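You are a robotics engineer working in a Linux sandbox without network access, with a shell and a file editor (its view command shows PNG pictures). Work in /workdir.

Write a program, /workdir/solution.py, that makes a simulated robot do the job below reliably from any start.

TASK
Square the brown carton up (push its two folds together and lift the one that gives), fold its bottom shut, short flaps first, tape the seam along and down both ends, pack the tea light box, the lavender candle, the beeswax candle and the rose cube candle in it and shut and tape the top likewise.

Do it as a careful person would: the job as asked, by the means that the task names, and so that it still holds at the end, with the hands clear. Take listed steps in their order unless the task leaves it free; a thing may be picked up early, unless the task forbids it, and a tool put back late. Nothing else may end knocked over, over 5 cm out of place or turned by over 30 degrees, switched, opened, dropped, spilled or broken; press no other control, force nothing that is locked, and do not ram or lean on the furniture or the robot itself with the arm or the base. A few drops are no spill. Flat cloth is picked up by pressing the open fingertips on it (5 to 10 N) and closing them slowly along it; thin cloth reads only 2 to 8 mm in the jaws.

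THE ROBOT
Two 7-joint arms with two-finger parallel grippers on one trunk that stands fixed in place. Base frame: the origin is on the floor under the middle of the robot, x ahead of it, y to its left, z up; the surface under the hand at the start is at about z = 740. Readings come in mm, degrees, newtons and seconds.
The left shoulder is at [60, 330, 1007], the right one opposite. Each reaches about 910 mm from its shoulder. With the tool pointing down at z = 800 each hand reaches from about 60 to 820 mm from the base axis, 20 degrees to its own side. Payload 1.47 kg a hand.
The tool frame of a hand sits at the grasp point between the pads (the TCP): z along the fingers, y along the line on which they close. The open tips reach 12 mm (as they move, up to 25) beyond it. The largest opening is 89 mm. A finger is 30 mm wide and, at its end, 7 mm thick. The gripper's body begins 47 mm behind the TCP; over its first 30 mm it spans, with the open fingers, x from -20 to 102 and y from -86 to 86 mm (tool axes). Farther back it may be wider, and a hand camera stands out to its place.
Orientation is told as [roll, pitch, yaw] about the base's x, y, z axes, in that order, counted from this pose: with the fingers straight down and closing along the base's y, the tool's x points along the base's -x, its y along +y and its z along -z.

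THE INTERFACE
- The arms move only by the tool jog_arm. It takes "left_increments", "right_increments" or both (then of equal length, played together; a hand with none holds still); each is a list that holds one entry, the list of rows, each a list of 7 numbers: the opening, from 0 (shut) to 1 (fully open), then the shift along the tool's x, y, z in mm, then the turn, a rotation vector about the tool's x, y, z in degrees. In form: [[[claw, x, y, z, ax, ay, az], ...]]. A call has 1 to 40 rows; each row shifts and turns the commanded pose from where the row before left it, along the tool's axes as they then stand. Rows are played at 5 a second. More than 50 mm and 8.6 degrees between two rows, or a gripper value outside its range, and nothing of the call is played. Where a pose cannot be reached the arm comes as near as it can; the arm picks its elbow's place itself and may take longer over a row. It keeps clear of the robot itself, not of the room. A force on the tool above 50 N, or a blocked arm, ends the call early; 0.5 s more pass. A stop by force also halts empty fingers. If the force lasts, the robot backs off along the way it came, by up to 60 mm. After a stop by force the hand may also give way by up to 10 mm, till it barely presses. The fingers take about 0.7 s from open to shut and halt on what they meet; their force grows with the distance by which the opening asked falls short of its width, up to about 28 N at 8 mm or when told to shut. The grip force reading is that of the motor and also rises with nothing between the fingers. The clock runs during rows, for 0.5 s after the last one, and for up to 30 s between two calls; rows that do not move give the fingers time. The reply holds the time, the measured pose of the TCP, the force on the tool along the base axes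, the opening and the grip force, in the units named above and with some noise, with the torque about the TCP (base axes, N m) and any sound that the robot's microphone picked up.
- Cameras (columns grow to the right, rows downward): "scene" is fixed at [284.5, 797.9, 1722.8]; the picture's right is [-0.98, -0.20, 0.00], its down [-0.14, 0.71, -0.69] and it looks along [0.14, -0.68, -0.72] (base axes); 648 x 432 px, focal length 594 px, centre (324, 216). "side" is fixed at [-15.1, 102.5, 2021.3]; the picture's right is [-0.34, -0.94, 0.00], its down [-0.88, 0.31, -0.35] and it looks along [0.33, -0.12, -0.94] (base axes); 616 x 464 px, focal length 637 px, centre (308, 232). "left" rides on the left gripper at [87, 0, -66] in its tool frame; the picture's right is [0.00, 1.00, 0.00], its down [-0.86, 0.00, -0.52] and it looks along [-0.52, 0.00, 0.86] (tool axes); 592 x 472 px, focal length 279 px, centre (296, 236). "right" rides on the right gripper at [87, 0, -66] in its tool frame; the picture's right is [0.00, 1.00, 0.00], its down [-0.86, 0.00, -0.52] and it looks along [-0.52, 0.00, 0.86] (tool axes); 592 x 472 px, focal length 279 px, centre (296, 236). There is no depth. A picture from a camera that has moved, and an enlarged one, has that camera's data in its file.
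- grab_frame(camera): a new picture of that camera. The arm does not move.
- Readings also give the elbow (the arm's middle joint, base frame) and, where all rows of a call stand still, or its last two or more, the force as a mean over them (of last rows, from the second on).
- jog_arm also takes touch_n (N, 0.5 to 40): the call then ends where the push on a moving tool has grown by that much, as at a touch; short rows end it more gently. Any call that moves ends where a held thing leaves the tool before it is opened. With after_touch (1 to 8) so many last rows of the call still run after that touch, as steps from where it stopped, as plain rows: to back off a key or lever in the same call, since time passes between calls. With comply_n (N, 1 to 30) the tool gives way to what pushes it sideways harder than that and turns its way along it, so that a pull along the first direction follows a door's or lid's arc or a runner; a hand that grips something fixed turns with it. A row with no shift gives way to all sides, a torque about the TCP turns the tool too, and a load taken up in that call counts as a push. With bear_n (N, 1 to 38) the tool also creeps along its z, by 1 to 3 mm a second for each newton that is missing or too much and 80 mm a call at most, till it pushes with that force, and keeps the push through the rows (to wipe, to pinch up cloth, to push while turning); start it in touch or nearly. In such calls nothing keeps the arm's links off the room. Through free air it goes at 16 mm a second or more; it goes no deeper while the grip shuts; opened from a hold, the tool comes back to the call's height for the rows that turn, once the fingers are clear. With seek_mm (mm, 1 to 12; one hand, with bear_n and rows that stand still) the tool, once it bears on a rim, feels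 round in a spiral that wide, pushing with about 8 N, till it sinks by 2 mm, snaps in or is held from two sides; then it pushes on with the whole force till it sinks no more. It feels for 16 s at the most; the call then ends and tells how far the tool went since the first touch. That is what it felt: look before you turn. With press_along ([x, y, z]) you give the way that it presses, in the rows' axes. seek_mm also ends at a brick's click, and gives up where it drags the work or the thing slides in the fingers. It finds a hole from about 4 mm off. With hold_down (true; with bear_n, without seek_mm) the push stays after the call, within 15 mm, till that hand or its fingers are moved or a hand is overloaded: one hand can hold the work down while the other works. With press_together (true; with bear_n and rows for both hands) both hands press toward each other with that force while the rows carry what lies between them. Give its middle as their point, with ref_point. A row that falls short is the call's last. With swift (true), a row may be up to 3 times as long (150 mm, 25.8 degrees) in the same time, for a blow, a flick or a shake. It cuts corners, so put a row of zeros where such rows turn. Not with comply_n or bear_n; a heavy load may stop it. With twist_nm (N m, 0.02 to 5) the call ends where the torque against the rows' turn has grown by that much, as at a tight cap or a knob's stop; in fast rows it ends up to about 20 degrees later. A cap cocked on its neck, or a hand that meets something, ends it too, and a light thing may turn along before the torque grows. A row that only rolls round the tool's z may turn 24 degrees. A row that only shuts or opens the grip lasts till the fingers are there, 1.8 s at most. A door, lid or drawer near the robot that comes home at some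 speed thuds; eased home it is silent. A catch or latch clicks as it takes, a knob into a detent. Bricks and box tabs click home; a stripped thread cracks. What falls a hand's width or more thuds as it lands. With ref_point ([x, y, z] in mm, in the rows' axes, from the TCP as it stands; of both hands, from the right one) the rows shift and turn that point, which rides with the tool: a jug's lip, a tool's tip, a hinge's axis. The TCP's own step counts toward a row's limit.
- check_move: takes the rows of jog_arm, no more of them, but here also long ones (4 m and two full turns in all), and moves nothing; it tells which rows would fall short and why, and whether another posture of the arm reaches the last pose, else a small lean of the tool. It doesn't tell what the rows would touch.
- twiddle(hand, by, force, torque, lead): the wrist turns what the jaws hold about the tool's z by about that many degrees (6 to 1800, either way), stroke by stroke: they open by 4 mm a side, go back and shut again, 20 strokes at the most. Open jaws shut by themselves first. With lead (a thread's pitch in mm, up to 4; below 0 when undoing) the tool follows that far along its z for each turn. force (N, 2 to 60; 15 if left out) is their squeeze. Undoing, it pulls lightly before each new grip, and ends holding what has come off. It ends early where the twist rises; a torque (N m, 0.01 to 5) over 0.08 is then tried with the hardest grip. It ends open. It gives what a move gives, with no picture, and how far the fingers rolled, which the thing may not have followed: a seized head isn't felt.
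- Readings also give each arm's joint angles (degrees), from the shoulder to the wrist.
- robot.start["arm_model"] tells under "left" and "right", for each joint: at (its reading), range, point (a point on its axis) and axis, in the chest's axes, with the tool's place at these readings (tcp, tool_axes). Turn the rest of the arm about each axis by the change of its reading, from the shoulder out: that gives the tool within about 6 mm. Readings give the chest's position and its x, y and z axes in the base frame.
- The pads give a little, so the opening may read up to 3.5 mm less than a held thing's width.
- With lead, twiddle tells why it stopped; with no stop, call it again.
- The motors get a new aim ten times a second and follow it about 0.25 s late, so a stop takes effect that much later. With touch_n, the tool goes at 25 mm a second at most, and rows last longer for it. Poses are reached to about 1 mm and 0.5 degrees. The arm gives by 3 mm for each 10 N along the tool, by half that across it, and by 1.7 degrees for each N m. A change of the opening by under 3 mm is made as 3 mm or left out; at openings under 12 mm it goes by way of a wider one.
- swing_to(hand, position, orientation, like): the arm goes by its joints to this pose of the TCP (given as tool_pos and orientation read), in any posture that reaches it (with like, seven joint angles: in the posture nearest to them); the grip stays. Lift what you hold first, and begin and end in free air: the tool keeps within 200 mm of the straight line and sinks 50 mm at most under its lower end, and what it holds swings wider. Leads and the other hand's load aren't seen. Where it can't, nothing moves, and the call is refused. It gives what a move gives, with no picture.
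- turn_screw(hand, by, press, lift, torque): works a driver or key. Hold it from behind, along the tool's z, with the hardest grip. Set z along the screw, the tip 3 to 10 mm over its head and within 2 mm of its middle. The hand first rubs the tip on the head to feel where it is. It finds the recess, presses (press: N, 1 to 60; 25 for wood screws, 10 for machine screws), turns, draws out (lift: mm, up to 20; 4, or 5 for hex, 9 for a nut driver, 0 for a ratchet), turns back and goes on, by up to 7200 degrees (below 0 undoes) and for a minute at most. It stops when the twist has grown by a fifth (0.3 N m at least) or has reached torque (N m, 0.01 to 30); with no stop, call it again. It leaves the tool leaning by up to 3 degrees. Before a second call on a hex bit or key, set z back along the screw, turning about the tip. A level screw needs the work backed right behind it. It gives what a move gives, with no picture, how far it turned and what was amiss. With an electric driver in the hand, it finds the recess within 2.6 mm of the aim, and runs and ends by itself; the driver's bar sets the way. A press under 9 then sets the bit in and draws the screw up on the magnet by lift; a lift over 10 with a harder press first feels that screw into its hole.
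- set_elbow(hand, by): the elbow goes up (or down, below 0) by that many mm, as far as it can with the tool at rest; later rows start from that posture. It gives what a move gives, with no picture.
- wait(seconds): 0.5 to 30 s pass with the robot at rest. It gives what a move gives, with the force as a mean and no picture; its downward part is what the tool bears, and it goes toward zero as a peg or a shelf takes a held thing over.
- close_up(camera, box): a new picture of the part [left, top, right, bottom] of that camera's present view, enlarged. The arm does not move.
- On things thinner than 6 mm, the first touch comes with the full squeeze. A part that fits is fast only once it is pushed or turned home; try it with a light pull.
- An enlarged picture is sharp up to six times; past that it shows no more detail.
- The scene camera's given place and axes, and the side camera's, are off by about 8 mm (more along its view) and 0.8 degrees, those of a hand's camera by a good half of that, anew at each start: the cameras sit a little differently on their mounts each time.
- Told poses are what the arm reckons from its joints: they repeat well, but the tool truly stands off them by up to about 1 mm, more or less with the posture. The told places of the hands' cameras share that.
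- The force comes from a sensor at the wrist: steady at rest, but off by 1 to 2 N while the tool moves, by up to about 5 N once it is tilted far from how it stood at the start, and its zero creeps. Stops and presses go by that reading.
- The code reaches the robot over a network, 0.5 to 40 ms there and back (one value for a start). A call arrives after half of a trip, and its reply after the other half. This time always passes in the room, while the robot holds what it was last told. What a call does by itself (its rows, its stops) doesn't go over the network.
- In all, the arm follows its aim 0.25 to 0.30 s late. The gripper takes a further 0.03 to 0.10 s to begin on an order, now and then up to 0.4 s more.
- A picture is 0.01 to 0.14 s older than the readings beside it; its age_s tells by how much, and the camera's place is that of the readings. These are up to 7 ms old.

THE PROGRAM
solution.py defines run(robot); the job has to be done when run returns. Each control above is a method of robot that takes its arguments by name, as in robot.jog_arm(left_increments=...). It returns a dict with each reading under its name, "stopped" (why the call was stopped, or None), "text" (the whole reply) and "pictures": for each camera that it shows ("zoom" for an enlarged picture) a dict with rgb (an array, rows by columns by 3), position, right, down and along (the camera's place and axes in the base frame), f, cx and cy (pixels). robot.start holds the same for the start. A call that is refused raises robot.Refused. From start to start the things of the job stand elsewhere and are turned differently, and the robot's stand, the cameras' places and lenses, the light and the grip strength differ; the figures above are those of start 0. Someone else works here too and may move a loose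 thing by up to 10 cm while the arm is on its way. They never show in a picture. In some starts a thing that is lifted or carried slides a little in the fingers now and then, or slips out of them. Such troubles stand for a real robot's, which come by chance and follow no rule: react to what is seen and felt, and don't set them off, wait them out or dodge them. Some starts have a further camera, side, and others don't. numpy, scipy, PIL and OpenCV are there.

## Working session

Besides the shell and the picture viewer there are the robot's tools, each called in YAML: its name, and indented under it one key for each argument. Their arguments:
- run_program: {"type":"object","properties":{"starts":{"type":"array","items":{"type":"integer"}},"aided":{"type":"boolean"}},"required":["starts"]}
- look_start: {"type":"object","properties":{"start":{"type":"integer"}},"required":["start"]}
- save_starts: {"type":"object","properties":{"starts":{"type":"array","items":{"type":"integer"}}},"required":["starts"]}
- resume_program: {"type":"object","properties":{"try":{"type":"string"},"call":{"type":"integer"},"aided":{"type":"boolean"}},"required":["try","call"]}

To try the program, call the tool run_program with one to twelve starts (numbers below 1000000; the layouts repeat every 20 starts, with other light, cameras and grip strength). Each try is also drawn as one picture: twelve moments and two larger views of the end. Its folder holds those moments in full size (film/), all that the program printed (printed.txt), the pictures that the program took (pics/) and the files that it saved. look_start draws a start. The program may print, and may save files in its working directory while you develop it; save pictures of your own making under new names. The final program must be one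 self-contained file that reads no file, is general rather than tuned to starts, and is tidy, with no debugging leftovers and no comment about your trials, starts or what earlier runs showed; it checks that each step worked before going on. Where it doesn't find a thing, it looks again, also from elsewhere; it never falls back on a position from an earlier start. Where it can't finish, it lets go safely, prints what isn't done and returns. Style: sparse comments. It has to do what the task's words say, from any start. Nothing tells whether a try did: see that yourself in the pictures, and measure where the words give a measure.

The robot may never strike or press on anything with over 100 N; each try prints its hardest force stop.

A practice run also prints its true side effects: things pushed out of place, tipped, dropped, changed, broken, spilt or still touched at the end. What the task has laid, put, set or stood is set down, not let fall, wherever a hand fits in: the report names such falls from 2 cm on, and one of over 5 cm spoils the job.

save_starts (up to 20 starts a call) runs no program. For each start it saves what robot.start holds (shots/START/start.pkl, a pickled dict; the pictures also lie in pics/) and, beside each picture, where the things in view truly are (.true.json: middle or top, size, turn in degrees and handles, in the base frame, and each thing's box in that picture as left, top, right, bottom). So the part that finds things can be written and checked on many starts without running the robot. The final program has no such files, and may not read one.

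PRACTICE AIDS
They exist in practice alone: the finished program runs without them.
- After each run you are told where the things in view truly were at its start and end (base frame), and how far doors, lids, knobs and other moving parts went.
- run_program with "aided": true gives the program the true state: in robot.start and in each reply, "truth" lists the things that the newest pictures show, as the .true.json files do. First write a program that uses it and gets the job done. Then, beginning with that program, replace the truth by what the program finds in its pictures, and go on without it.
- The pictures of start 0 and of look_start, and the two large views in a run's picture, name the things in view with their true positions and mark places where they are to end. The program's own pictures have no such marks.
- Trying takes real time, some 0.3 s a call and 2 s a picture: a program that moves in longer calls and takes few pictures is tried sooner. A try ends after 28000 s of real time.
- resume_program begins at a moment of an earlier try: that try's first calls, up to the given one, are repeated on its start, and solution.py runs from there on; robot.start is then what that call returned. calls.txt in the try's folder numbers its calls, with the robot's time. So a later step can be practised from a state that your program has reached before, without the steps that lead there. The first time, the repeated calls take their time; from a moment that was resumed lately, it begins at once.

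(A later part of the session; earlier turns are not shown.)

```bash
cd /workdir && sed -n 1,262p src/25_eyes.py; cat flip.py; cat gunfall.py
```

```text
# ---------------------------------------------------------------- seeing

# Redness, yellowness and lightness from log RGB. Light thrown back by the wood leaves the first unchanged.
TONES = np.array([(1, -1.35, 0.35), (0, 1, -1), (0.3, 0.5, 0.2)], np.float32).T
# Ranges of redness and yellowness, counted from the table's.
COLOURS = {"wood": (-0.04, 0.036, -0.14, 0.3), "carton": (0.038, 0.2, -0.36, 1.2), "roll": (0.05, 1.5, -0.75, 1.5),
           "gun": (0.52, 1.5, -0.75, 0.4), "tea": (-1.2, -0.2, -0.6, 0.3), "rose": (0.3, 0.72, -0.85, -0.25),
           "lavender": (0.25, 0.9, -1.6, -0.85), "beeswax": (-0.3, 0.0, 0.27, 1.3), "pale beeswax": (-0.3, 0.08, 0.06, 1.3)}
CELL = 5.0
GRID = np.stack(np.meshgrid(np.arange(100, 1050, CELL), np.arange(-750, 550, CELL), TABLE, indexing="ij"), -1)[:, :, 0]


def blur(image, sigma):
    return cv2.GaussianBlur(image.astype(np.float32), (0, 0), sigma)


class View:
    """A picture from a hand's camera."""

    def __init__(self, hand, picture, balls):
        self.hand, self.f = hand, picture["f"]
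        self.centre = vec(picture["cx"], picture["cy"]) - 0.5
        self.told = np.array(picture["position"]), np.column_stack([picture[k] for k in ("right", "down", "along")])
        self.tone = np.log(blur(picture["rgb"], 0.8) + 4) @ TONES
        self.correct(np.zeros(6), np.zeros(2))
        rows, columns = self.tone.shape[:2]
        rays = self.rays(np.stack(np.meshgrid(np.arange(2, columns, 4), np.arange(2, rows, 4)), -1))
        offsets, radii = balls[0] - self.eye, balls[1] + 6
        far = np.linalg.norm(offsets, axis=1) > radii + 12
        hidden = (rays @ offsets[far].T > np.sqrt((offsets[far] ** 2).sum(1) - radii[far] ** 2)).any(2)
        self.clear = cv2.resize(1 - hidden.astype(np.float32), (columns, rows))
        gx, gy = (cv2.Sobel(self.tone * np.float32([4, 1.5, 1]), -1, *d, scale=1 / 8) for d in ((1, 0), (0, 1)))
        xx, xy, yy = ((a * b).sum(2) for a, b in ((gx, gx), (gx, gy), (gy, gy)))
        self.edges = np.dstack([xx - yy, 2 * xy]) * (self.clear / (xx + yy + 0.06 ** 2) ** 0.8)[..., None]

    def correct(self, mount, wood):
        p, axes = self.told
        self.eye, self.axes, self.wood = p + axes @ mount[:3], axes @ from_rotvec(mount[3:]), wood

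    def rays(self, pixels):
        rays = (pixels - self.centre) / self.f @ self.axes.T[:2] + self.axes[:, 2]
        return rays / np.linalg.norm(rays, axis=-1, keepdims=True)

    def hits(self, pixels, height):
        rays = self.rays(pixels)
        return self.eye + rays * (TABLE + height - self.eye[2]) / rays[:, 2:]

    def project(self, points):
        local = (points - self.eye) @ self.axes
        return self.centre + self.f * local[..., :2] / np.maximum(local[..., 2:], 1)

    def sample(self, image, points):
        return cv2.remap(image, self.project(points).astype(np.float32), None, cv2.INTER_LINEAR)

    def mask(self, colour):
        red, yellow = np.moveaxis(blur(self.tone[..., :2], 1.0) - self.wood, 2, 0)
        a, b, c, d = COLOURS[colour]
        return (a < red) & (red < b) & (c < yellow) & (yellow < d)

    def shows(self, colour):
        """+1 where the picture has this colour, -1 where it has another, 0 where a hand is in the way."""
        return np.where(self.mask(colour), self.clear, -self.clear)


def shared_features(views):
    """For pairs of pictures: the pixels of the features that both show, and which of them lie on bare wood."""
    plane = np.stack(np.meshgrid(np.arange(150, 850, 1.0), np.arange(-600, 350, 1.0), TABLE + 5), -1)[:, :, 0]
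    finder, features = cv2.SIFT_create(1500, contrastThreshold=0.01), []
    for view in views:
        light = view.sample(view.tone[..., 2].copy(), plane)
        valid = cv2.erode((view.sample(view.clear, plane) > 0.99).astype(np.uint8), np.ones((15, 15)))
        keys, codes = finder.detectAndCompute(np.clip(128 + 150 * (light - blur(light, 12)), 0, 255).astype(np.uint8), valid)
        if len(keys) > 10:
            places = plane[0, 0] + np.array([(*key.pt, 0) for key in keys])
            features.append((view, places, codes, view.sample(blur(view.mask("wood"), 4), places[None])[0] > 0.9))
    for (a, places_a, codes_a, wood_a), (b, places_b, codes_b, wood_b) in itertools.combinations(features, 2):
        unlike = cdist(codes_a, codes_b) + 1e3 * (cdist(places_a, places_b) > 45)
        best, two = unlike.argmin(1), np.partition(unlike, 1, axis=1)
        good = (two[:, 0] < 0.7 * two[:, 1]) & (two[:, 0] < 250)
        yield a, a.project(places_a[good]), b, b.project(places_b[best[good]]), wood_a[good] & wood_b[best[good]]


def camera_mounts(views):
    """How the cameras truly sit on their hands: so that shared features meet, those of the wood at the table's height."""
    pairs = []
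    for a, pixels_a, b, pixels_b, wood in shared_features(views):
        parallax = b.hits(pixels_b, 0) - b.hits(pixels_b, 1) - a.hits(pixels_a, 0) + a.hits(pixels_a, 1)
        length = np.linalg.norm(parallax, axis=1, keepdims=True)
        across, along = np.cross(parallax, Z) / length, parallax / length / np.hypot(1, length * np.where(wood, 1, 30)[:, None])
        pairs.append((a, pixels_a, b, pixels_b, np.where(wood, 0, 9)[:, None], np.array([across, along])))

    def misses(x):
        for view in views:
            view.correct(x.reshape(2, 6)[HANDS.index(view.hand)], view.wood)
        gaps = [(ways * (a.hits(pixels_a, z) - b.hits(pixels_b, z))).sum(2).ravel() for a, pixels_a, b, pixels_b, z, ways in pairs]
        return np.concatenate(gaps + [x / spread])

    x, spread = np.zeros(12), np.repeat([6, 0.6, 6, 0.6], 3)
    for scale in (5, 2, 0.7):
        x = least_squares(misses, x, loss="cauchy", f_scale=scale, x_scale=spread).x
    note(f"mount {x} {(np.abs(misses(x)) < 1).sum()}")
    return dict(zip(HANDS, x.reshape(2, 6)))


def patch_clues(thing, views):
    """Per view: points in and around the thing's outline, their weights and the picture to weigh."""
    solids, clues = thing.coloured(), []
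    inner, outer = (np.vstack([solid.scatter(count // len(solids), margin) for solid in solids])
                    for count, margin in ((160, 0), (500, 16)))
    for view in views:
        eye = thing.local(view.eye)
        beside = outer[~np.any([solid.blocks(eye, eye + 3 * (outer - eye)) for solid in solids], 0)]
        weights = np.r_[np.full(len(inner), 0.5 / len(inner)), np.full(len(beside), -0.5 / max(len(beside), 1))]
        clues.append((view, np.vstack([inner, beside]), weights, blur(view.shows(thing.colour), 2)))
    return clues


def edge_clues(thing, views, sigma, only=slice(None)):
    """Per view: points on the thing's visible edges, their directions and the picture's edges."""
    solids, points, ways, clues = thing.solids(), [], [], []
    for a, b in (edge for solid in solids[only] for edge in solid.edges):
        count = int(np.linalg.norm(b - a) / 6)
        points += [a + (b - a) * (k + 0.5) / count for k in range(count)]
        ways += [unit(b - a)] * count
    points, ways = np.array(points), np.array(ways)
    for view in views:
        eye = thing.local(view.eye)
        seen = ~np.any([solid.blocks(eye, points) for solid in solids], 0)
        here, ahead = (view.project(thing.p + q[seen] @ thing.axes.T) for q in (points, points + ways))
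        dx, dy = (ahead - here).T
        weights = np.c_[dy * dy - dx * dx, -2 * dx * dy] / (dx * dx + dy * dy + 1e-3)[:, None]
        if seen.any():
            clues.append((view, points[seen], weights, blur(view.edges, sigma)))
    return clues


def search(thing, clues, reach, step, sweep, angle):
    """Move the thing to where the clues agree best; returns how well they do."""
    shifts = np.arange(-reach, reach + step / 2, step)
    shifts = np.stack(np.meshgrid(shifts, shifts, 0), -1).reshape(-1, 1, 3) + thing.p
    yaws = thing.yaw + (np.arange(-sweep, sweep + angle / 2, angle) if thing.period else np.zeros(1))
    scores = np.zeros((len(yaws), len(shifts)))
    for view, points, weights, image in clues:
        for k, yaw in enumerate(yaws):
            scores[k] += view.sample(image, shifts + points @ turn(Z, yaw).T).reshape(len(shifts), -1) @ weights.ravel()
    k, i = np.unravel_index(scores.argmax(), scores.shape)
    thing.place(shifts[i, 0], yaws[k])
    return scores.max()


def likeness(thing, views):
    """From 0 to 1: how far the thing's colour fills its outline and ends there."""
    hits, seen = np.zeros((2, 2))
    for view, points, weights, image in patch_clues(thing, views):
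        points = (thing.p + points @ thing.axes.T)[None]
        sides = np.array([weights > 0, weights < 0]) * weights
        hits += sides @ view.sample(image, points)[0]
        seen += np.abs(sides) @ view.sample(view.clear, points)[0]
    return np.mean(hits / np.maximum(seen, 0.35))


def vacated(thing, views):
    """Whether a picture shows bare wood where the thing should be."""
    return likeness(thing, views) < 0.3 and any(
        view.sample(view.shows("wood"), (thing.p + points[weights > 0] @ thing.axes.T)[None]).mean() > 0.3
        for view, points, weights, _ in patch_clues(thing, views))


def displaced(thing, view):
    """Whether the edges in a picture that shows only a part of the thing put it elsewhere."""
    clues = edge_clues(thing, [view], 2.5)
    near, far = (search(thing.but(), clues, reach, 4, 3, 3) for reach in (8, 100))
    return far > 1.2 * near


def fit(thing, views, reach, sweep):
    """Fit the thing's pose to the pictures, first by colour, then by edges; returns its likeness."""
    if reach > 20:
        search(thing, patch_clues(thing, views), reach, 8, min(sweep, thing.period / 2), 6)
    search(thing, patch_clues(thing, views), 12, 3, 6, 2)
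    search(thing, edge_clues(thing, views, 1.5), 6, 1.5, 8 if thing.name in GOODS else 3, 1)
    search(thing, edge_clues(thing, views, 0.6), 1.6, 0.4, 1, 0.25)
    return likeness(thing, views)


def sighting(thing, views):
    """The thing as these pictures show it near where it was, and its likeness. Wax looks pale against the light."""
    tries = [thing.but(colour=colour) for colour in COLOURS if colour.endswith(thing.name)]
    scores = [fit(found, views, 24, 12) - 0.2 * (found.colour != thing.name) for found in tries]
    return tries[np.argmax(scores)], max(scores)


def plan_view(views, colour, height):
    """For each cell of the table: how many views show this colour there, and how many show the cell."""
    cells = GRID + Z * height
    seen = sum(view.sample(view.clear, cells) for view in views)
    return (sum(view.sample(view.shows(colour), cells) for view in views) + seen) / 2, seen


def discover(thing, views):
    """Search the whole table for a thing; returns its likeness at the best place."""
    core = max(thing.bulk() if thing.face > 0 else thing.coloured(), key=lambda solid: solid.half.prod())
    votes, seen = plan_view(views, thing.name, core.middle[2] + 0.8 * core.half[2])
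    heat = blur(votes / (seen + 0.5), 0.6 * core.half[:2].min() / CELL)
    peaks = np.argwhere((heat == ndimage.maximum_filter(heat, 15)) & (heat > max(0.15, 0.5 * heat.max())))
    tries = [thing.but()]
    for peak in sorted(map(tuple, peaks), key=lambda peak: -heat[peak])[:4]:
        near, reach = best_views(views, GRID[peak]), 48 if thing.name == "carton" else 24
        starts = [thing.but(p=GRID[peak] - turn(Z, yaw) @ core.middle, yaw=yaw)
                  for yaw in np.arange(-165, -165 + max(thing.period, 1), 30)]
        tries += sorted(starts, key=lambda start: -search(start, patch_clues(start, near), reach, 8, 12, 6))[:2]
    scores = [fit(found, best_views(views, found.at(*core.middle[:2])), 24, 12) for found in tries]
    found = tries[np.argmax(scores)]
    thing.place(found.p, found.yaw)
    return max(scores)


def best_views(views, p):
    around = p + np.array([[level(a) * r for a in range(0, 360, 45) for r in (15, 50)]])
    return sorted(views, key=lambda view: -view.sample(view.clear, around).mean() ** 2 / np.linalg.norm(view.eye - p))[:4]


def wood_tone(views):
    """The commonest warm tone in these pictures."""
    tones = np.vstack([view.tone[::3, ::3, :2][view.clear[::3, ::3] > 0.9] for view in views])
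    counts, reds, yellows = np.histogram2d(*tones.T, bins=(60, 40), range=((-0.3, 0.3), (0.25, 1.05)))
    counts = blur(counts, 1.2)
    peaks = np.argwhere((counts == ndimage.maximum_filter(counts, 7)) & (counts > 0.2 * counts.max()))
    i, k = peaks[peaks[:, 1].argmax()]
    return np.median(tones[(np.abs(tones - (reds[i], yellows[k])) < (0.04, 0.1)).all(1)], 0)


def agreement(thing, clues):
    """How strong the pictures' edges are, on average, along the thing's."""
    total = sum((view.sample(image, (thing.p + points @ thing.axes.T)[None])[0] * weights).sum()
                for view, points, weights, image in clues)
    return total / (10 + sum(len(clue[1]) for clue in clues))


def measure_shear(box, views):
    tries = [box.but(shear=shear) for shear in box.shear + np.arange(-24, 25, 3.0) if shear > 0]
    best = max(tries, key=lambda other: search(other, edge_clues(other, views, 1.5), 10, 2, 1, 1))
    box.place(best.p, best.yaw).shear = best.shear


def measure_flaps(box, views, which, low, high):
    """Find the angles of these upper flaps; returns them."""
    end = box.upper_end()
    for k in which:
        panel = k + (4 if end == "bottom" else 8)
        angles = getattr(box, end)
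        tries = [box.but(**{end: (*angles[:k], angle, *angles[k + 1:])}) for angle in range(low, high, 2)]
        best = max(tries, key=lambda other: agreement(other, edge_clues(other, views, 1.0, slice(panel, panel + 1))))
        setattr(box, end, getattr(best, end))
    return [getattr(box, end)[k] for k in which]


def bare_seam(box, views):
    """How many millimetres of the upper seam and of its two ends show no tape."""
    top, across = box.rim() + CARD / 2, (-42, -13, 13, 42)
from vis import *
np.set_printoptions(precision=0)
st=pickle.load(open('shots/2/start.pkl','rb')); ch=np.array(st['chest position']); C={h:Chain(st['arm_model'][h],ch) for h in HANDS}
def terms(c,q):
    p,R,P,A=c.forward(q[None]); J=np.concatenate([np.cross(A,p[:,None]-P)/300,A],2)[0]; P=P[0]
    t=np.r_[q-c.low,c.high-q,(np.linalg.norm(P[5]-P[1])-222)/2,(P[3,2]-P[1,2]+30)/4,(P[5,2]-TABLE-100)/2,200*np.sqrt(np.linalg.eigvalsh(J.T@J)[0]+1e-4)-20]
    return ([f'J{i}lo' for i in range(1,8)]+[f'J{i}hi' for i in range(1,8)]+['near','elbow','wrist','sing'])[t.argmin()],int(t.min()),int(t[-1])
def hold(p,yaw,hand,pit,height,gap=0,tilt=22):
    u=level(yaw); out,pitch=-u*SIDE[hand],turn(u,pit)
    return against(vec(*p,TABLE+height)+out*(LONG+CARD+gap)-pitch@Z*15*sin(tilt),out,pitch@leaning(out,out,tilt),60.)
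def tour(p,yaw,hand,a,h0=68,h1=116,top=150,tilt=22):
    fl=lambda p,R:TABLE+200
    P=Path(hand,*HOME[hand],1).over(*hold(p,yaw,hand,a,h0+20,30,tilt),floor=fl).to(*hold(p,yaw,hand,a,h0,0,tilt))
    for k in range(19): P.to(*hold(p,yaw,hand,a-5*k,top,0,tilt))
    return P.to(*hold(p,yaw,hand,a-90,h1,0,tilt)).over(*HOME[hand],floor=fl)
if __name__=='__main__':
  for hand,q in (('left',[-55,-21,48,120,16,75,-14]),('right',[-1,-13,1,120,0,73,0])):
    q=np.array([q],float)
    for i,(p,R,_) in enumerate(tour((480,-130),-72,hand,50).rows):
        q,pl=C[hand].solve(p,R,q,3)
        if i%4==0: print(i,p,q[0],terms(C[hand],q[0]))
"""dry run of restore_gun from fallen poses: gunfall.py layout seed count [relay x y z heading]"""
import sys
A=sys.argv[1:]; sys.argv=['x']
exec(open('fake.py').read()); V=False
def setup(n):
    maps,T=pickle.load(open(f'lay/{n%20}.pkl','rb'))
    r=S.r=Fake(n); j=r.j=Dry(r); j.T=T; L=T.get('carton leaflet',dict(yaw=0,centre=(3000,0,0))); A=turn(Z,L['yaw'])
    r.leaf=Solid(vec(*L['centre'])-A[:,1]*28,(420,6,297),A@turn(X,-27))
    def init(s,views,things): s.maps=maps
    Table.__init__=init; j.take_stock(); j.box=j.station.but(shear=90,pitch=-90,bottom=(45,90,45,90))
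    for k in GOODS: del j.loose[k]
    return r,j
rng=np.random.default_rng(int(A[1]))
for k in range(int(A[2])):
    r,j=setup(int(A[0])); g=j.loose['gun']; g.face=-1 if k%3<2 else 1
    c,yaw=((617,-523),161) if k==0 and A[0]=='7' else ((rng.uniform(430,640),rng.uniform(-560,-380)),rng.uniform(-180,180))
    g.place(c,yaw); g.place(g.at(-93.3,-16.8*g.face),yaw); S.m={}; f=g.face; d=reach('right',g.at(40,0))
    j.gun_askew=lambda: False; j.take_stock=lambda: j.retire('right'); td=j.touch_down; j.touch_down=lambda h,f,*p,beyond=0: td(h,f,*p)
    try: j.restore_gun(); res='ok'
    except Trouble as e: res=str(e)
    print(f,vec(*c),int(yaw),int(d),res,{k:int(v) for k,v in S.m.items()})
```

```bash
cd /workdir && cat ed.py && grep -n "face\b\|\.face\|coloured()\|Thing(" src/*.py fake.py vis.py | cut -c1-170 && sed -n 275,360p src/25_eyes.py && cat vis.py && cat fake.py
```

```text
def sub(f,*pairs):
    import glob
    f=glob.glob(f'/workdir/src/{f}*.py')[0] if f[0].isdigit() else f; s=open(f).read()
    for a,b in zip(pairs[::2],pairs[1::2]):
        if isinstance(a,tuple):
            i=s.index(a[0]); k=s.index(a[1],i) if a[1] else len(s); s=s[:i]+b+s[k:]
        else:
            assert s.count(a)==1,(s.count(a),a)
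            s=s.replace(a,b)
    open(f,'w').write(s)
src/10_core.py:98:    """Pose and opening that set the fingertips on a surface."""
src/20_things.py:54:    """Something on the table, made of solids in its own axes u, v, z. An overturned gun's face is -1."""
src/20_things.py:57:        self.name, self.colour, self.period, self.face = name, name, PERIOD[name], 1
src/20_things.py:81:            hub, roller = np.array([HUB, ROLLER]) * (1, self.face, 1)
src/20_things.py:82:            plate = [Solid((108, -12, 57), (106, 58, 2))] * (self.face < 0)
src/20_things.py:91:        if self.face < 0:
src/20_things.py:96:        neck = Solid((170, -14 * self.face, 29), (150, 40, 54), turn(Z, -12 * self.face))
src/25_eyes.py:109:    solids, clues = thing.coloured(), []
src/25_eyes.py:204:    core = max(thing.bulk() if thing.face > 0 else thing.coloured(), key=lambda solid: solid.half.prod())
src/30_bench.py:20:        self.loose = {name: Thing(name, STATION, 0) for name in ("gun", *GOODS)}
src/30_bench.py:212:            shapes.append(thing.but(face=-thing.face))
src/40_job.py:420:        return gun.face < 0 or abs(gun.twist(self.gun_place)) > 30 or gun.apart(self.gun_place) > 250
src/40_job.py:437:            return path.over(place.at(NOSE, 0, 310), leaning(place.u * gun.face, -place.u, 35), floor=floor, speed=100)
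src/40_job.py:444:                        leaning(place.u * gun.face, -place.u, np.interp(angle, [20, 80], [35, 0])), speed=50)
src/40_job.py:509:        """Roll through marks on one face of the box, pressing with that force; returns the last one as commanded."""
fake.py:51:                    if getattr(s,'w',None) and (s.w[0]==h or s.j.loose['gun'].face<0): s.o[h]=max(s.o[h],s.w[1])
vis.py:9:    t=T[NAMES[n]]; x=Thing(n,t['centre'],t['yaw'])
def gun_grip(view, p, R, guess):
    """The hand's pose in the axes of the gun that it holds, from the rims of the hub and of the roll."""
    rays, radii = [], []
    for colour, radius in (("gun", 36.3), ("roll", 54.0)):
        mask = cv2.morphologyEx(view.mask(colour).astype(np.uint8), cv2.MORPH_OPEN, np.ones((5, 5)))
        rims = cv2.findContours(mask, cv2.RETR_EXTERNAL, cv2.CHAIN_APPROX_NONE)[0]
        if not rims or max(map(cv2.contourArea, rims)) < 0.2 * view.f ** 2:
            raise Trouble("the tape gun is not seen in the hand")
        rim = max(rims, key=cv2.contourArea)
        hull = cv2.convexHull(rim)
        rays += [view.rays(pixel) for pixel in rim[::4, 0].astype(float)
                 if pixel.min() > 3 and (colour == "roll" or cv2.pointPolygonTest(hull, pixel, True) < 2.5)]
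        radii += [radius] * (len(rays) - len(radii))
    eye, rays, radii = (view.eye - p) @ R, np.array(rays) @ R, np.array(radii)

    def grip(x):
        return guess[0] + x[:3], turn(Y, x[3]) @ guess[1]

    def misses(x, used):
        at, axes = grip(x)
        start, ways = at + axes @ eye - HUB - Z * 24, rays @ axes.T
        hits = start - ways * start[2] / np.minimum(ways[:, 2:], -0.05)
        return np.r_[((np.linalg.norm(hits, axis=1) - radii) * 70 / start[2])[used], x / (30, 3, 10, 6)]

    fits = [least_squares(misses, (0, 0, 0, tilt), loss="soft_l1", f_scale=0.5, args=(radii < 40,)).x for tilt in (0, -15, 15)]
    x = max(fits, key=lambda x: (np.abs(misses(x, radii > 0)) < 1).sum())
    on_rims = np.abs(misses(x, radii > 0)[:-4]) < 2.5
    x = least_squares(misses, x, loss="cauchy", f_scale=0.5, args=(on_rims,)).x
    if on_rims[radii < 40].mean() < 0.75:
        raise Trouble("the tape gun sits askew in the hand")
    note(f"gun grip {grip(x)[0]} {heading((-grip(x)[1][2, 2], grip(x)[1][0, 2])):.1f} {np.median(np.abs(misses(x, on_rims))):.2f} {on_rims[radii < 40].mean():.2f} {on_rims[radii > 40].sum()}")
    return grip(x)


class Table:
    """Distances, for each cell, to the table's edge, to other people's things and to the tall ones among them."""

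    def __init__(self, views, things):
        votes, seen = plan_view(views, "wood", 0)
        free = ndimage.binary_opening((votes > 0.9) & (votes > 0.3 * seen), np.ones((3, 3)))
        own = np.min([thing.gap(GRID) for thing in things], 0) < 20
        labels = ndimage.label(free | own)[0]
        cells = np.argwhere(free & (labels == np.bincount(labels[free]).argmax()))[:, ::-1].astype(np.int32)
        top = cv2.fillConvexPoly(np.zeros(free.shape, np.uint8), cv2.convexHull(cells), 1) > 0
        for view in views:
            above = GRID + (view.eye - GRID) * 42 / (view.eye[2] - TABLE)
            seen -= view.sample(view.clear, GRID) * (np.min([thing.distance(above) for thing in things], 0) < 12)
        clutter = ndimage.binary_opening(top & ~free & ~own & (seen > 0.9), np.ones((4, 4)))
        tall = np.maximum.accumulate(ndimage.binary_opening(top & ~free & ~own, np.ones((12, 30))) & (GRID[..., 0] > 500), 0)
        self.maps = {"edge": self.distances(~top), "clutter": self.distances(clutter), "tall": self.distances(tall)}

    @staticmethod
    def distances(mask):
        mask[-1] = True
        return CELL * (ndimage.distance_transform_edt(~mask) - ndimage.distance_transform_edt(mask))

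    def gap(self, kind, points):
        cells = np.clip(np.rint((points - GRID[0, 0])[..., :2] / CELL).astype(int), 0, np.array(GRID.shape[:2]) - 1)
        return self.maps[kind][cells[..., 0], cells[..., 1]]

    def height(self, points, radii):
        """How high balls may meet other people's things; a tall one is a board that leans back."""
        return np.clip(2.2 * (radii - self.gap("tall", points)), 60, 275)


class Eyes:
    def __init__(self, body):
        self.body = body
        self.mount = {hand: np.zeros(6) for hand in HANDS}
        self.wood = {hand: np.zeros(2) for hand in HANDS}

    def view(self, hand, reply=None):
        body = self.body
        picture = (reply or body.robot.grab_frame(camera=hand))["pictures"][hand]
        balls = zip(*[hand_balls(*body.pose(h), body.opening(h)) for h in HANDS])
        view = View(hand, picture, [np.concatenate(part) for part in balls])
        view.correct(self.mount[hand], self.wood[hand])
        return view

    def calibrate(self, views):
        self.wood = {hand: wood_tone([view for view in views if view.hand == hand]) for hand in HANDS}
        for view in views:
            view.wood = self.wood[view.hand]
        self.mount = camera_mounts(views)
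        for view in views:
            view.correct(self.mount[view.hand], view.wood)
import glob,pickle,sys,time,os
os.environ.setdefault('OMP_NUM_THREADS','1')
from PIL import Image
_s=''.join(open(f).read() for f in sorted(glob.glob('/workdir/src/[1-4]*.py'))); open('/tmp/vis_src.py','w').write(_s); exec(compile(_s,'/tmp/vis_src.py','exec'))
np.set_printoptions(precision=1,suppress=True,linewidth=200)
def note(t,f=1): pass
NAMES={'tea':'tea light box','lavender':'lavender candle','beeswax':'beeswax candle','rose':'rose cube candle','gun':'red tape gun','carton':'brown carton'}
def true(T,n,box=None):
    t=T[NAMES[n]]; x=Thing(n,t['centre'],t['yaw'])
    if n=='gun': x.place(x.at(-93.3,-16.8),x.yaw)
    if n=='carton':
        box=box or Carton(x.p,x.yaw); x=box.but().adopt(x); x.place(x.p-x.axes@x.solids()[0].middle,x.yaw)
    return x
def load(run,pat=''):
    V=[]
    with open(glob.glob(f'/workdir/runs/{run}/views.pkl')[0],'rb') as f:
        while True:
            try: d=pickle.load(f)
            except EOFError: break
            if not re.search(pat,d['name']): continue
            rgb=np.array(Image.open(f"/workdir/runs/{run}/{d['name']}.png"))
            v=View(d['hand'],dict(d['pic'],rgb=rgb),[np.concatenate(p) for p in zip(*[hand_balls(*q) for q in d['poses']])]); v.correct(d['mount'],d['wood'])
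            v.rgb,v.d,v.T,v.name=rgb,d,d['T'],d['name']; v.box=Carton((0,0),0).but(**d['box']); V.append(v)
    return V
def draw(view,things,size=None,scale=3):
    im=cv2.resize(view.rgb,None,fx=scale,fy=scale,interpolation=cv2.INTER_CUBIC); A=[]
    for t in things:
        for _,P,_,_ in edge_clues(t,[view],1):
            uv=(view.project(t.p+P@t.axes.T)+.5)*scale; A.append(uv)
            for q in uv: cv2.circle(im,(int(q[0]),int(q[1])),max(1,scale//3),(0,255,255),-1)
    if size:
        A=np.vstack(A); c=(A.max(0)+A.min(0))/2; r=int(np.ptp(A,axis=0).max()*1.25)
        im=cv2.resize(cv2.getRectSubPix(im,(r,r),(float(c[0]),float(c[1]))),(size,size),interpolation=cv2.INTER_AREA)
    return im
def sheet(ims,cols,scale=1):
    ims=[cv2.resize(i,ims[0].shape[1::-1]) for i in ims]; ims=ims+[ims[0]*0]*(-len(ims)%cols)
    im=np.vstack([np.hstack(ims[i:i+cols]) for i in range(0,len(ims),cols)])
    Image.fromarray(cv2.resize(im,None,fx=scale,fy=scale,interpolation=cv2.INTER_AREA)).save('/workdir/v/m.png')
import json
def raw(run,a,b,mount=None,wood=None):
    """views from the pictures of a final run"""
    V=[]; C=np.array([(0,1,0),(-.857,0,-.515),(-.515,0,.857)]).T
    for f in sorted(glob.glob(f'/workdir/runs/{run}/pics/*.png')):
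        n,h=os.path.basename(f)[:-4].split('_')
        if not a<=int(n)<=b or h not in HANDS: continue
        j=json.load(open(f[:-4]+'.json')); rgb=np.array(Image.open(f).convert('RGB'))
        A=np.column_stack([j[k] for k in('right','down','along')]); R=A@C.T; p=vec(*j['position'])-R@vec(87,0,-66)
        v=View(h,dict(j,rgb=rgb),hand_balls(p,R,89)); v.rgb,v.name,v.pose=rgb,n,(p,R)
        if mount: v.correct(mount[h],wood[h])
        V.append(v)
    return V
"""Offline dry run: kinematics only."""
import sys,glob,pickle,json,time,builtins
src=''.join(open(f).read() for f in sorted(glob.glob('/workdir/src/[1-7]*.py')))
src=src.replace('beside(-5, *rises)','beside(-2, *rises)').replace('-12, 12)','0, 0)')
open('/tmp/fake_src.py','w').write(src); exec(compile(src,'/tmp/fake_src.py','exec'))
np.set_printoptions(precision=0,suppress=True,linewidth=200)
V=len(sys.argv)<3
def note(t,show=True):
    if t.startswith('limber') and sys._getframe(2).f_code.co_name=='convey' and int(t.split()[4])<18: print('    ROOM',S.step[:9],sys._getframe(2).f_locals['good'].name,int(t.split()[4])//3)
    if t.startswith('spot') and V: print('   ',t[5:])
    if t.startswith('down') and sys._getframe(3).f_locals['grip'].keywords['tilt']<0: print('    NEGTILT',t.split()[1])
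    if show and t.startswith("limber") and (V or eval(t[t.index("["):t.index("]")+1])[0]<8): print("    ",S.step,t[:t.rindex("[")])
def error(x): return ''
def state(x=0): return ''
def gun_true(j): return ''
NAMES={'tea':'tea light box','lavender':'lavender candle','beeswax':'beeswax candle','rose':'rose cube candle','gun':'red tape gun','carton':'brown carton'}
class S: step=''; m={}; w={}
def low(k,v):
    if v<S.m.get(k,1e9): S.m[k]=v; S.w[k]=([f.name for f in __import__('traceback').extract_stack() if hasattr(Job,f.name) or f.name=='glide'],dict(S.r.q))
class Fake:
    class Refused(Exception): pass
    def __init__(s,n):
        s.start=pickle.load(open(f'shots/{n}/start.pkl','rb')); s.t=0; ch=np.array(s.start['chest position'])
        s.c={h:Chain(s.start['arm_model'][h],ch) for h in HANDS}; s.q={h:np.array(s.start[h+'_joint angles']) for h in HANDS}
        s.o={h:89. for h in HANDS}; s.aim={h:s.fk(h) for h in HANDS}; s.start.update(s.reply()); s.j=None
    def fk(s,h): p,R=s.c[h].forward(s.q[h][None])[:2]; return p[0],R[0]
    def reply(s):
        r=dict(time=s.t,stopped=None)
        for h in HANDS:
            p,R=s.fk(h); r.update({h+'_tool_pos':p,h+'_orientation':Rotation.from_matrix(R@DOWN).as_euler('xyz',degrees=True),h+'_wrist_force':np.zeros(3),h+'_opening':s.o[h],h+'_gripper_force':20,h+'_joint angles':s.q[h]})
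        return r
    def watch(s):
        L=[]
        for h in HANDS:
            p,R,J,_=s.c[h].forward(s.q[h][None]); B,r=hand_balls(p[0],R[0],s.o[h]); A=np.vstack([np.linspace(J[0,1],J[0,3],5),np.linspace(J[0,3],J[0,5],7)])
            L.append((np.vstack([B,A]),np.r_[r,np.full(12,50)])); B,r=L[-1]
            lf=s.leaf.distance(B)-r; low('leaf',lf.min())
            if s.j and s.j.table:
                if 'grasp' in [f.name for f in __import__('traceback').extract_stack()]: low('box',(s.j.box.distance(B)-r).min())
                for t in s.j.loose.values():
                    if t is not s.j.taken and t is not getattr(s.j,'target',0): low('thing',(t.distance(B)-r).min())
        low('arms',(cdist(L[0][0],L[1][0])-L[0][1][:,None]-L[1][1]).min())
    def jog_arm(s,**k):
        n=max(len(v[0]) for a,v in k.items() if a.endswith('increments'))
        for i in range(n):
            for h in HANDS:
                if h+'_increments' in k:
                    row=np.array(k[h+'_increments'][0][i]); p,R=s.aim[h]
                    assert np.linalg.norm(row[1:4])<=50 and np.linalg.norm(row[4:])<=8.6,row
                    s.aim[h]=p+R@row[1:4],R@from_rotvec(row[4:]); s.o[h]=row[0]*SPAN
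                    if getattr(s,'w',None) and (s.w[0]==h or s.j.loose['gun'].face<0): s.o[h]=max(s.o[h],s.w[1])
                    if np.abs(row[1:]).max()>1e-6:
                        Q,pl=s.c[h].solve(*s.aim[h],s.q[h][None],3); dq=np.abs(Q[0]-s.q[h]).max(); s.q[h]=Q[0]; low(h,pl[0])
                        if V and pl[0]<0: print('       bad',h,int(pl[0]),s.aim[h][0],Q[0],terms(s.c[h],Q[0]),int(dq),[f.name for f in __import__('traceback').extract_stack()][-7:-4])
            if i%2==0: s.watch()
        s.t+=n/5+.5; return s.reply()
    def wait(s,seconds): s.t+=seconds+.5; return s.reply()
    def swing_to(s,hand,position,orientation,like):
        q0=s.q[hand]
        for q in np.linspace(q0,like,6): s.q[hand]=q; s.watch()
        s.aim[hand]=s.fk(hand); s.t+=3; return s.reply()
class Dry(Job):
    def survey(s,*things):
        s.scan(SURVEY) if [s.body.unwind(h) for h in HANDS] else 0
        if s.table is None:
            for x in things:
                t=s.T[NAMES[x.name]]; x.place(t['centre'],t['yaw'])
                if x.name=='gun': x.place(x.at(-93.3,-16.8),x.yaw)
                if x.name=='carton': x.place(x.at(65,0),x.yaw)
    def inspect(s,slack=0,lookout=None):
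        s.push(*[s.travel(h,*(lookout or s.overlook)(h)).rest(2) for h in HANDS]); s.looked=s.body.last
    def follow(s,t,v,k): return t.but()
    def feel_table(s,h): return 0
    def bear(s,*a): pass
    def check_gun(s): pass
    def grasp(s,hand,thing,pose,width,sq): s.target=thing; s.body.robot.w=hand,width; super().grasp(hand,thing,pose,width,sq)
    def release(s,*a): super().release(*a); s.body.robot.w=None
    def lay(s,toward,force,*marks):
        for m in marks: s.roll(m)
        return vec(*marks[-1])
    def handle(s,goal):
        f=s.body.force; s.body.force=lambda h: -SIDE[h]*s.box.u*9 if sys._getframe(1).f_code.co_name=='squeeze' else f(h)
        try: super().handle(goal)
        finally: s.body.force=f
def measure_shear(*a): pass
def measure_flaps(box,v,which,*a): return [box.upper_flaps()[k] for k in which]
def bare_seam(*a): return 0
def displaced(*a): return 0
def fit(*a): return 1
Eyes.view=lambda *a:None
def terms(c,q):
    p,R,P,A=c.forward(q[None]); J=np.concatenate([np.cross(A,p[:,None]-P)/300,A],2)[0]; P=P[0]
    t=np.r_[q-c.low,c.high-q,(np.linalg.norm(P[5]-P[1])-222)/2,(P[3,2]-P[1,2]+30)/4,(P[5,2]-TABLE-100)/2,200*np.sqrt(np.linalg.eigvalsh(J.T@J)[0]+1e-4)-20]
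    return ([f'J{i}lo' for i in range(1,8)]+[f'J{i}hi' for i in range(1,8)]+['near','elbow','wrist','sing'])[t.argmin()],int(t.min())
_ease=Body.ease
def ease(s,path):
    pl,Q=_ease(s,path)
    if V and pl<8:
        c=s.chain[path.hand]; q=Q[:1]; w=(99,)
        for i,(p,R,_) in enumerate(path.rows):
            q2,x=c.solve(p,R,q,3); x=min(x[0],60-2*np.abs(q2-q).max()); q=q2
            if x<w[0]: w=(int(x),i,len(path.rows),p,R[:,2]*10,q[0],terms(c,q[0]))
        print('      worst',*w)
    return pl,Q
Body.ease=ease
def dry(n):
    maps,T=pickle.load(open(f'lay/{n%20}.pkl','rb'))
    r=S.r=Fake(n); j=r.j=Dry(r); j.T=T; L=T.get('carton leaflet',dict(yaw=0,centre=(3000,0,0))); A=turn(Z,L['yaw'])
    r.leaf=Solid(vec(*L['centre'])-A[:,1]*28,(420,6,297),A@turn(X,-27))
    def init(s,views,things): s.maps=maps
    Table.__init__=init; print('==',n); t0=time.time()
    for name,step in [('begin',lambda:0)]+j.steps():
        S.step=name; S.m={}; j.target=j.taken=None
        try:
            if j.table is None: j.take_stock()
            j.make_room()
            try: step()
            except OutOfReach: step()
        except Trouble as e: print('    TROUBLE',name,e); break
        if name=='begin': print('    station',j.station.p[:2],'box',j.box.p[:2],j.box.yaw,*((j.bed.p-j.box.p,j.bed.yaw) if j.bed.apart(j.box) else ()))
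        bad={k:int(v) for k,v in S.m.items() if V or v<dict(arms=25,leaf=10,thing=3,box=12).get(k,3)}
        if bad: print(f'  {r.t:4.0f} {name}: {bad}',*[S.w['arms']]*(V and 'tape' in name),*[S.w.get('thing',[0])[0]]*bool(V and S.m.get('thing',9)<3))
    print(f'  done {r.t:.0f}s cpu {time.time()-t0:.0f}')
for n in sys.argv[1:]: dry(int(n))
```

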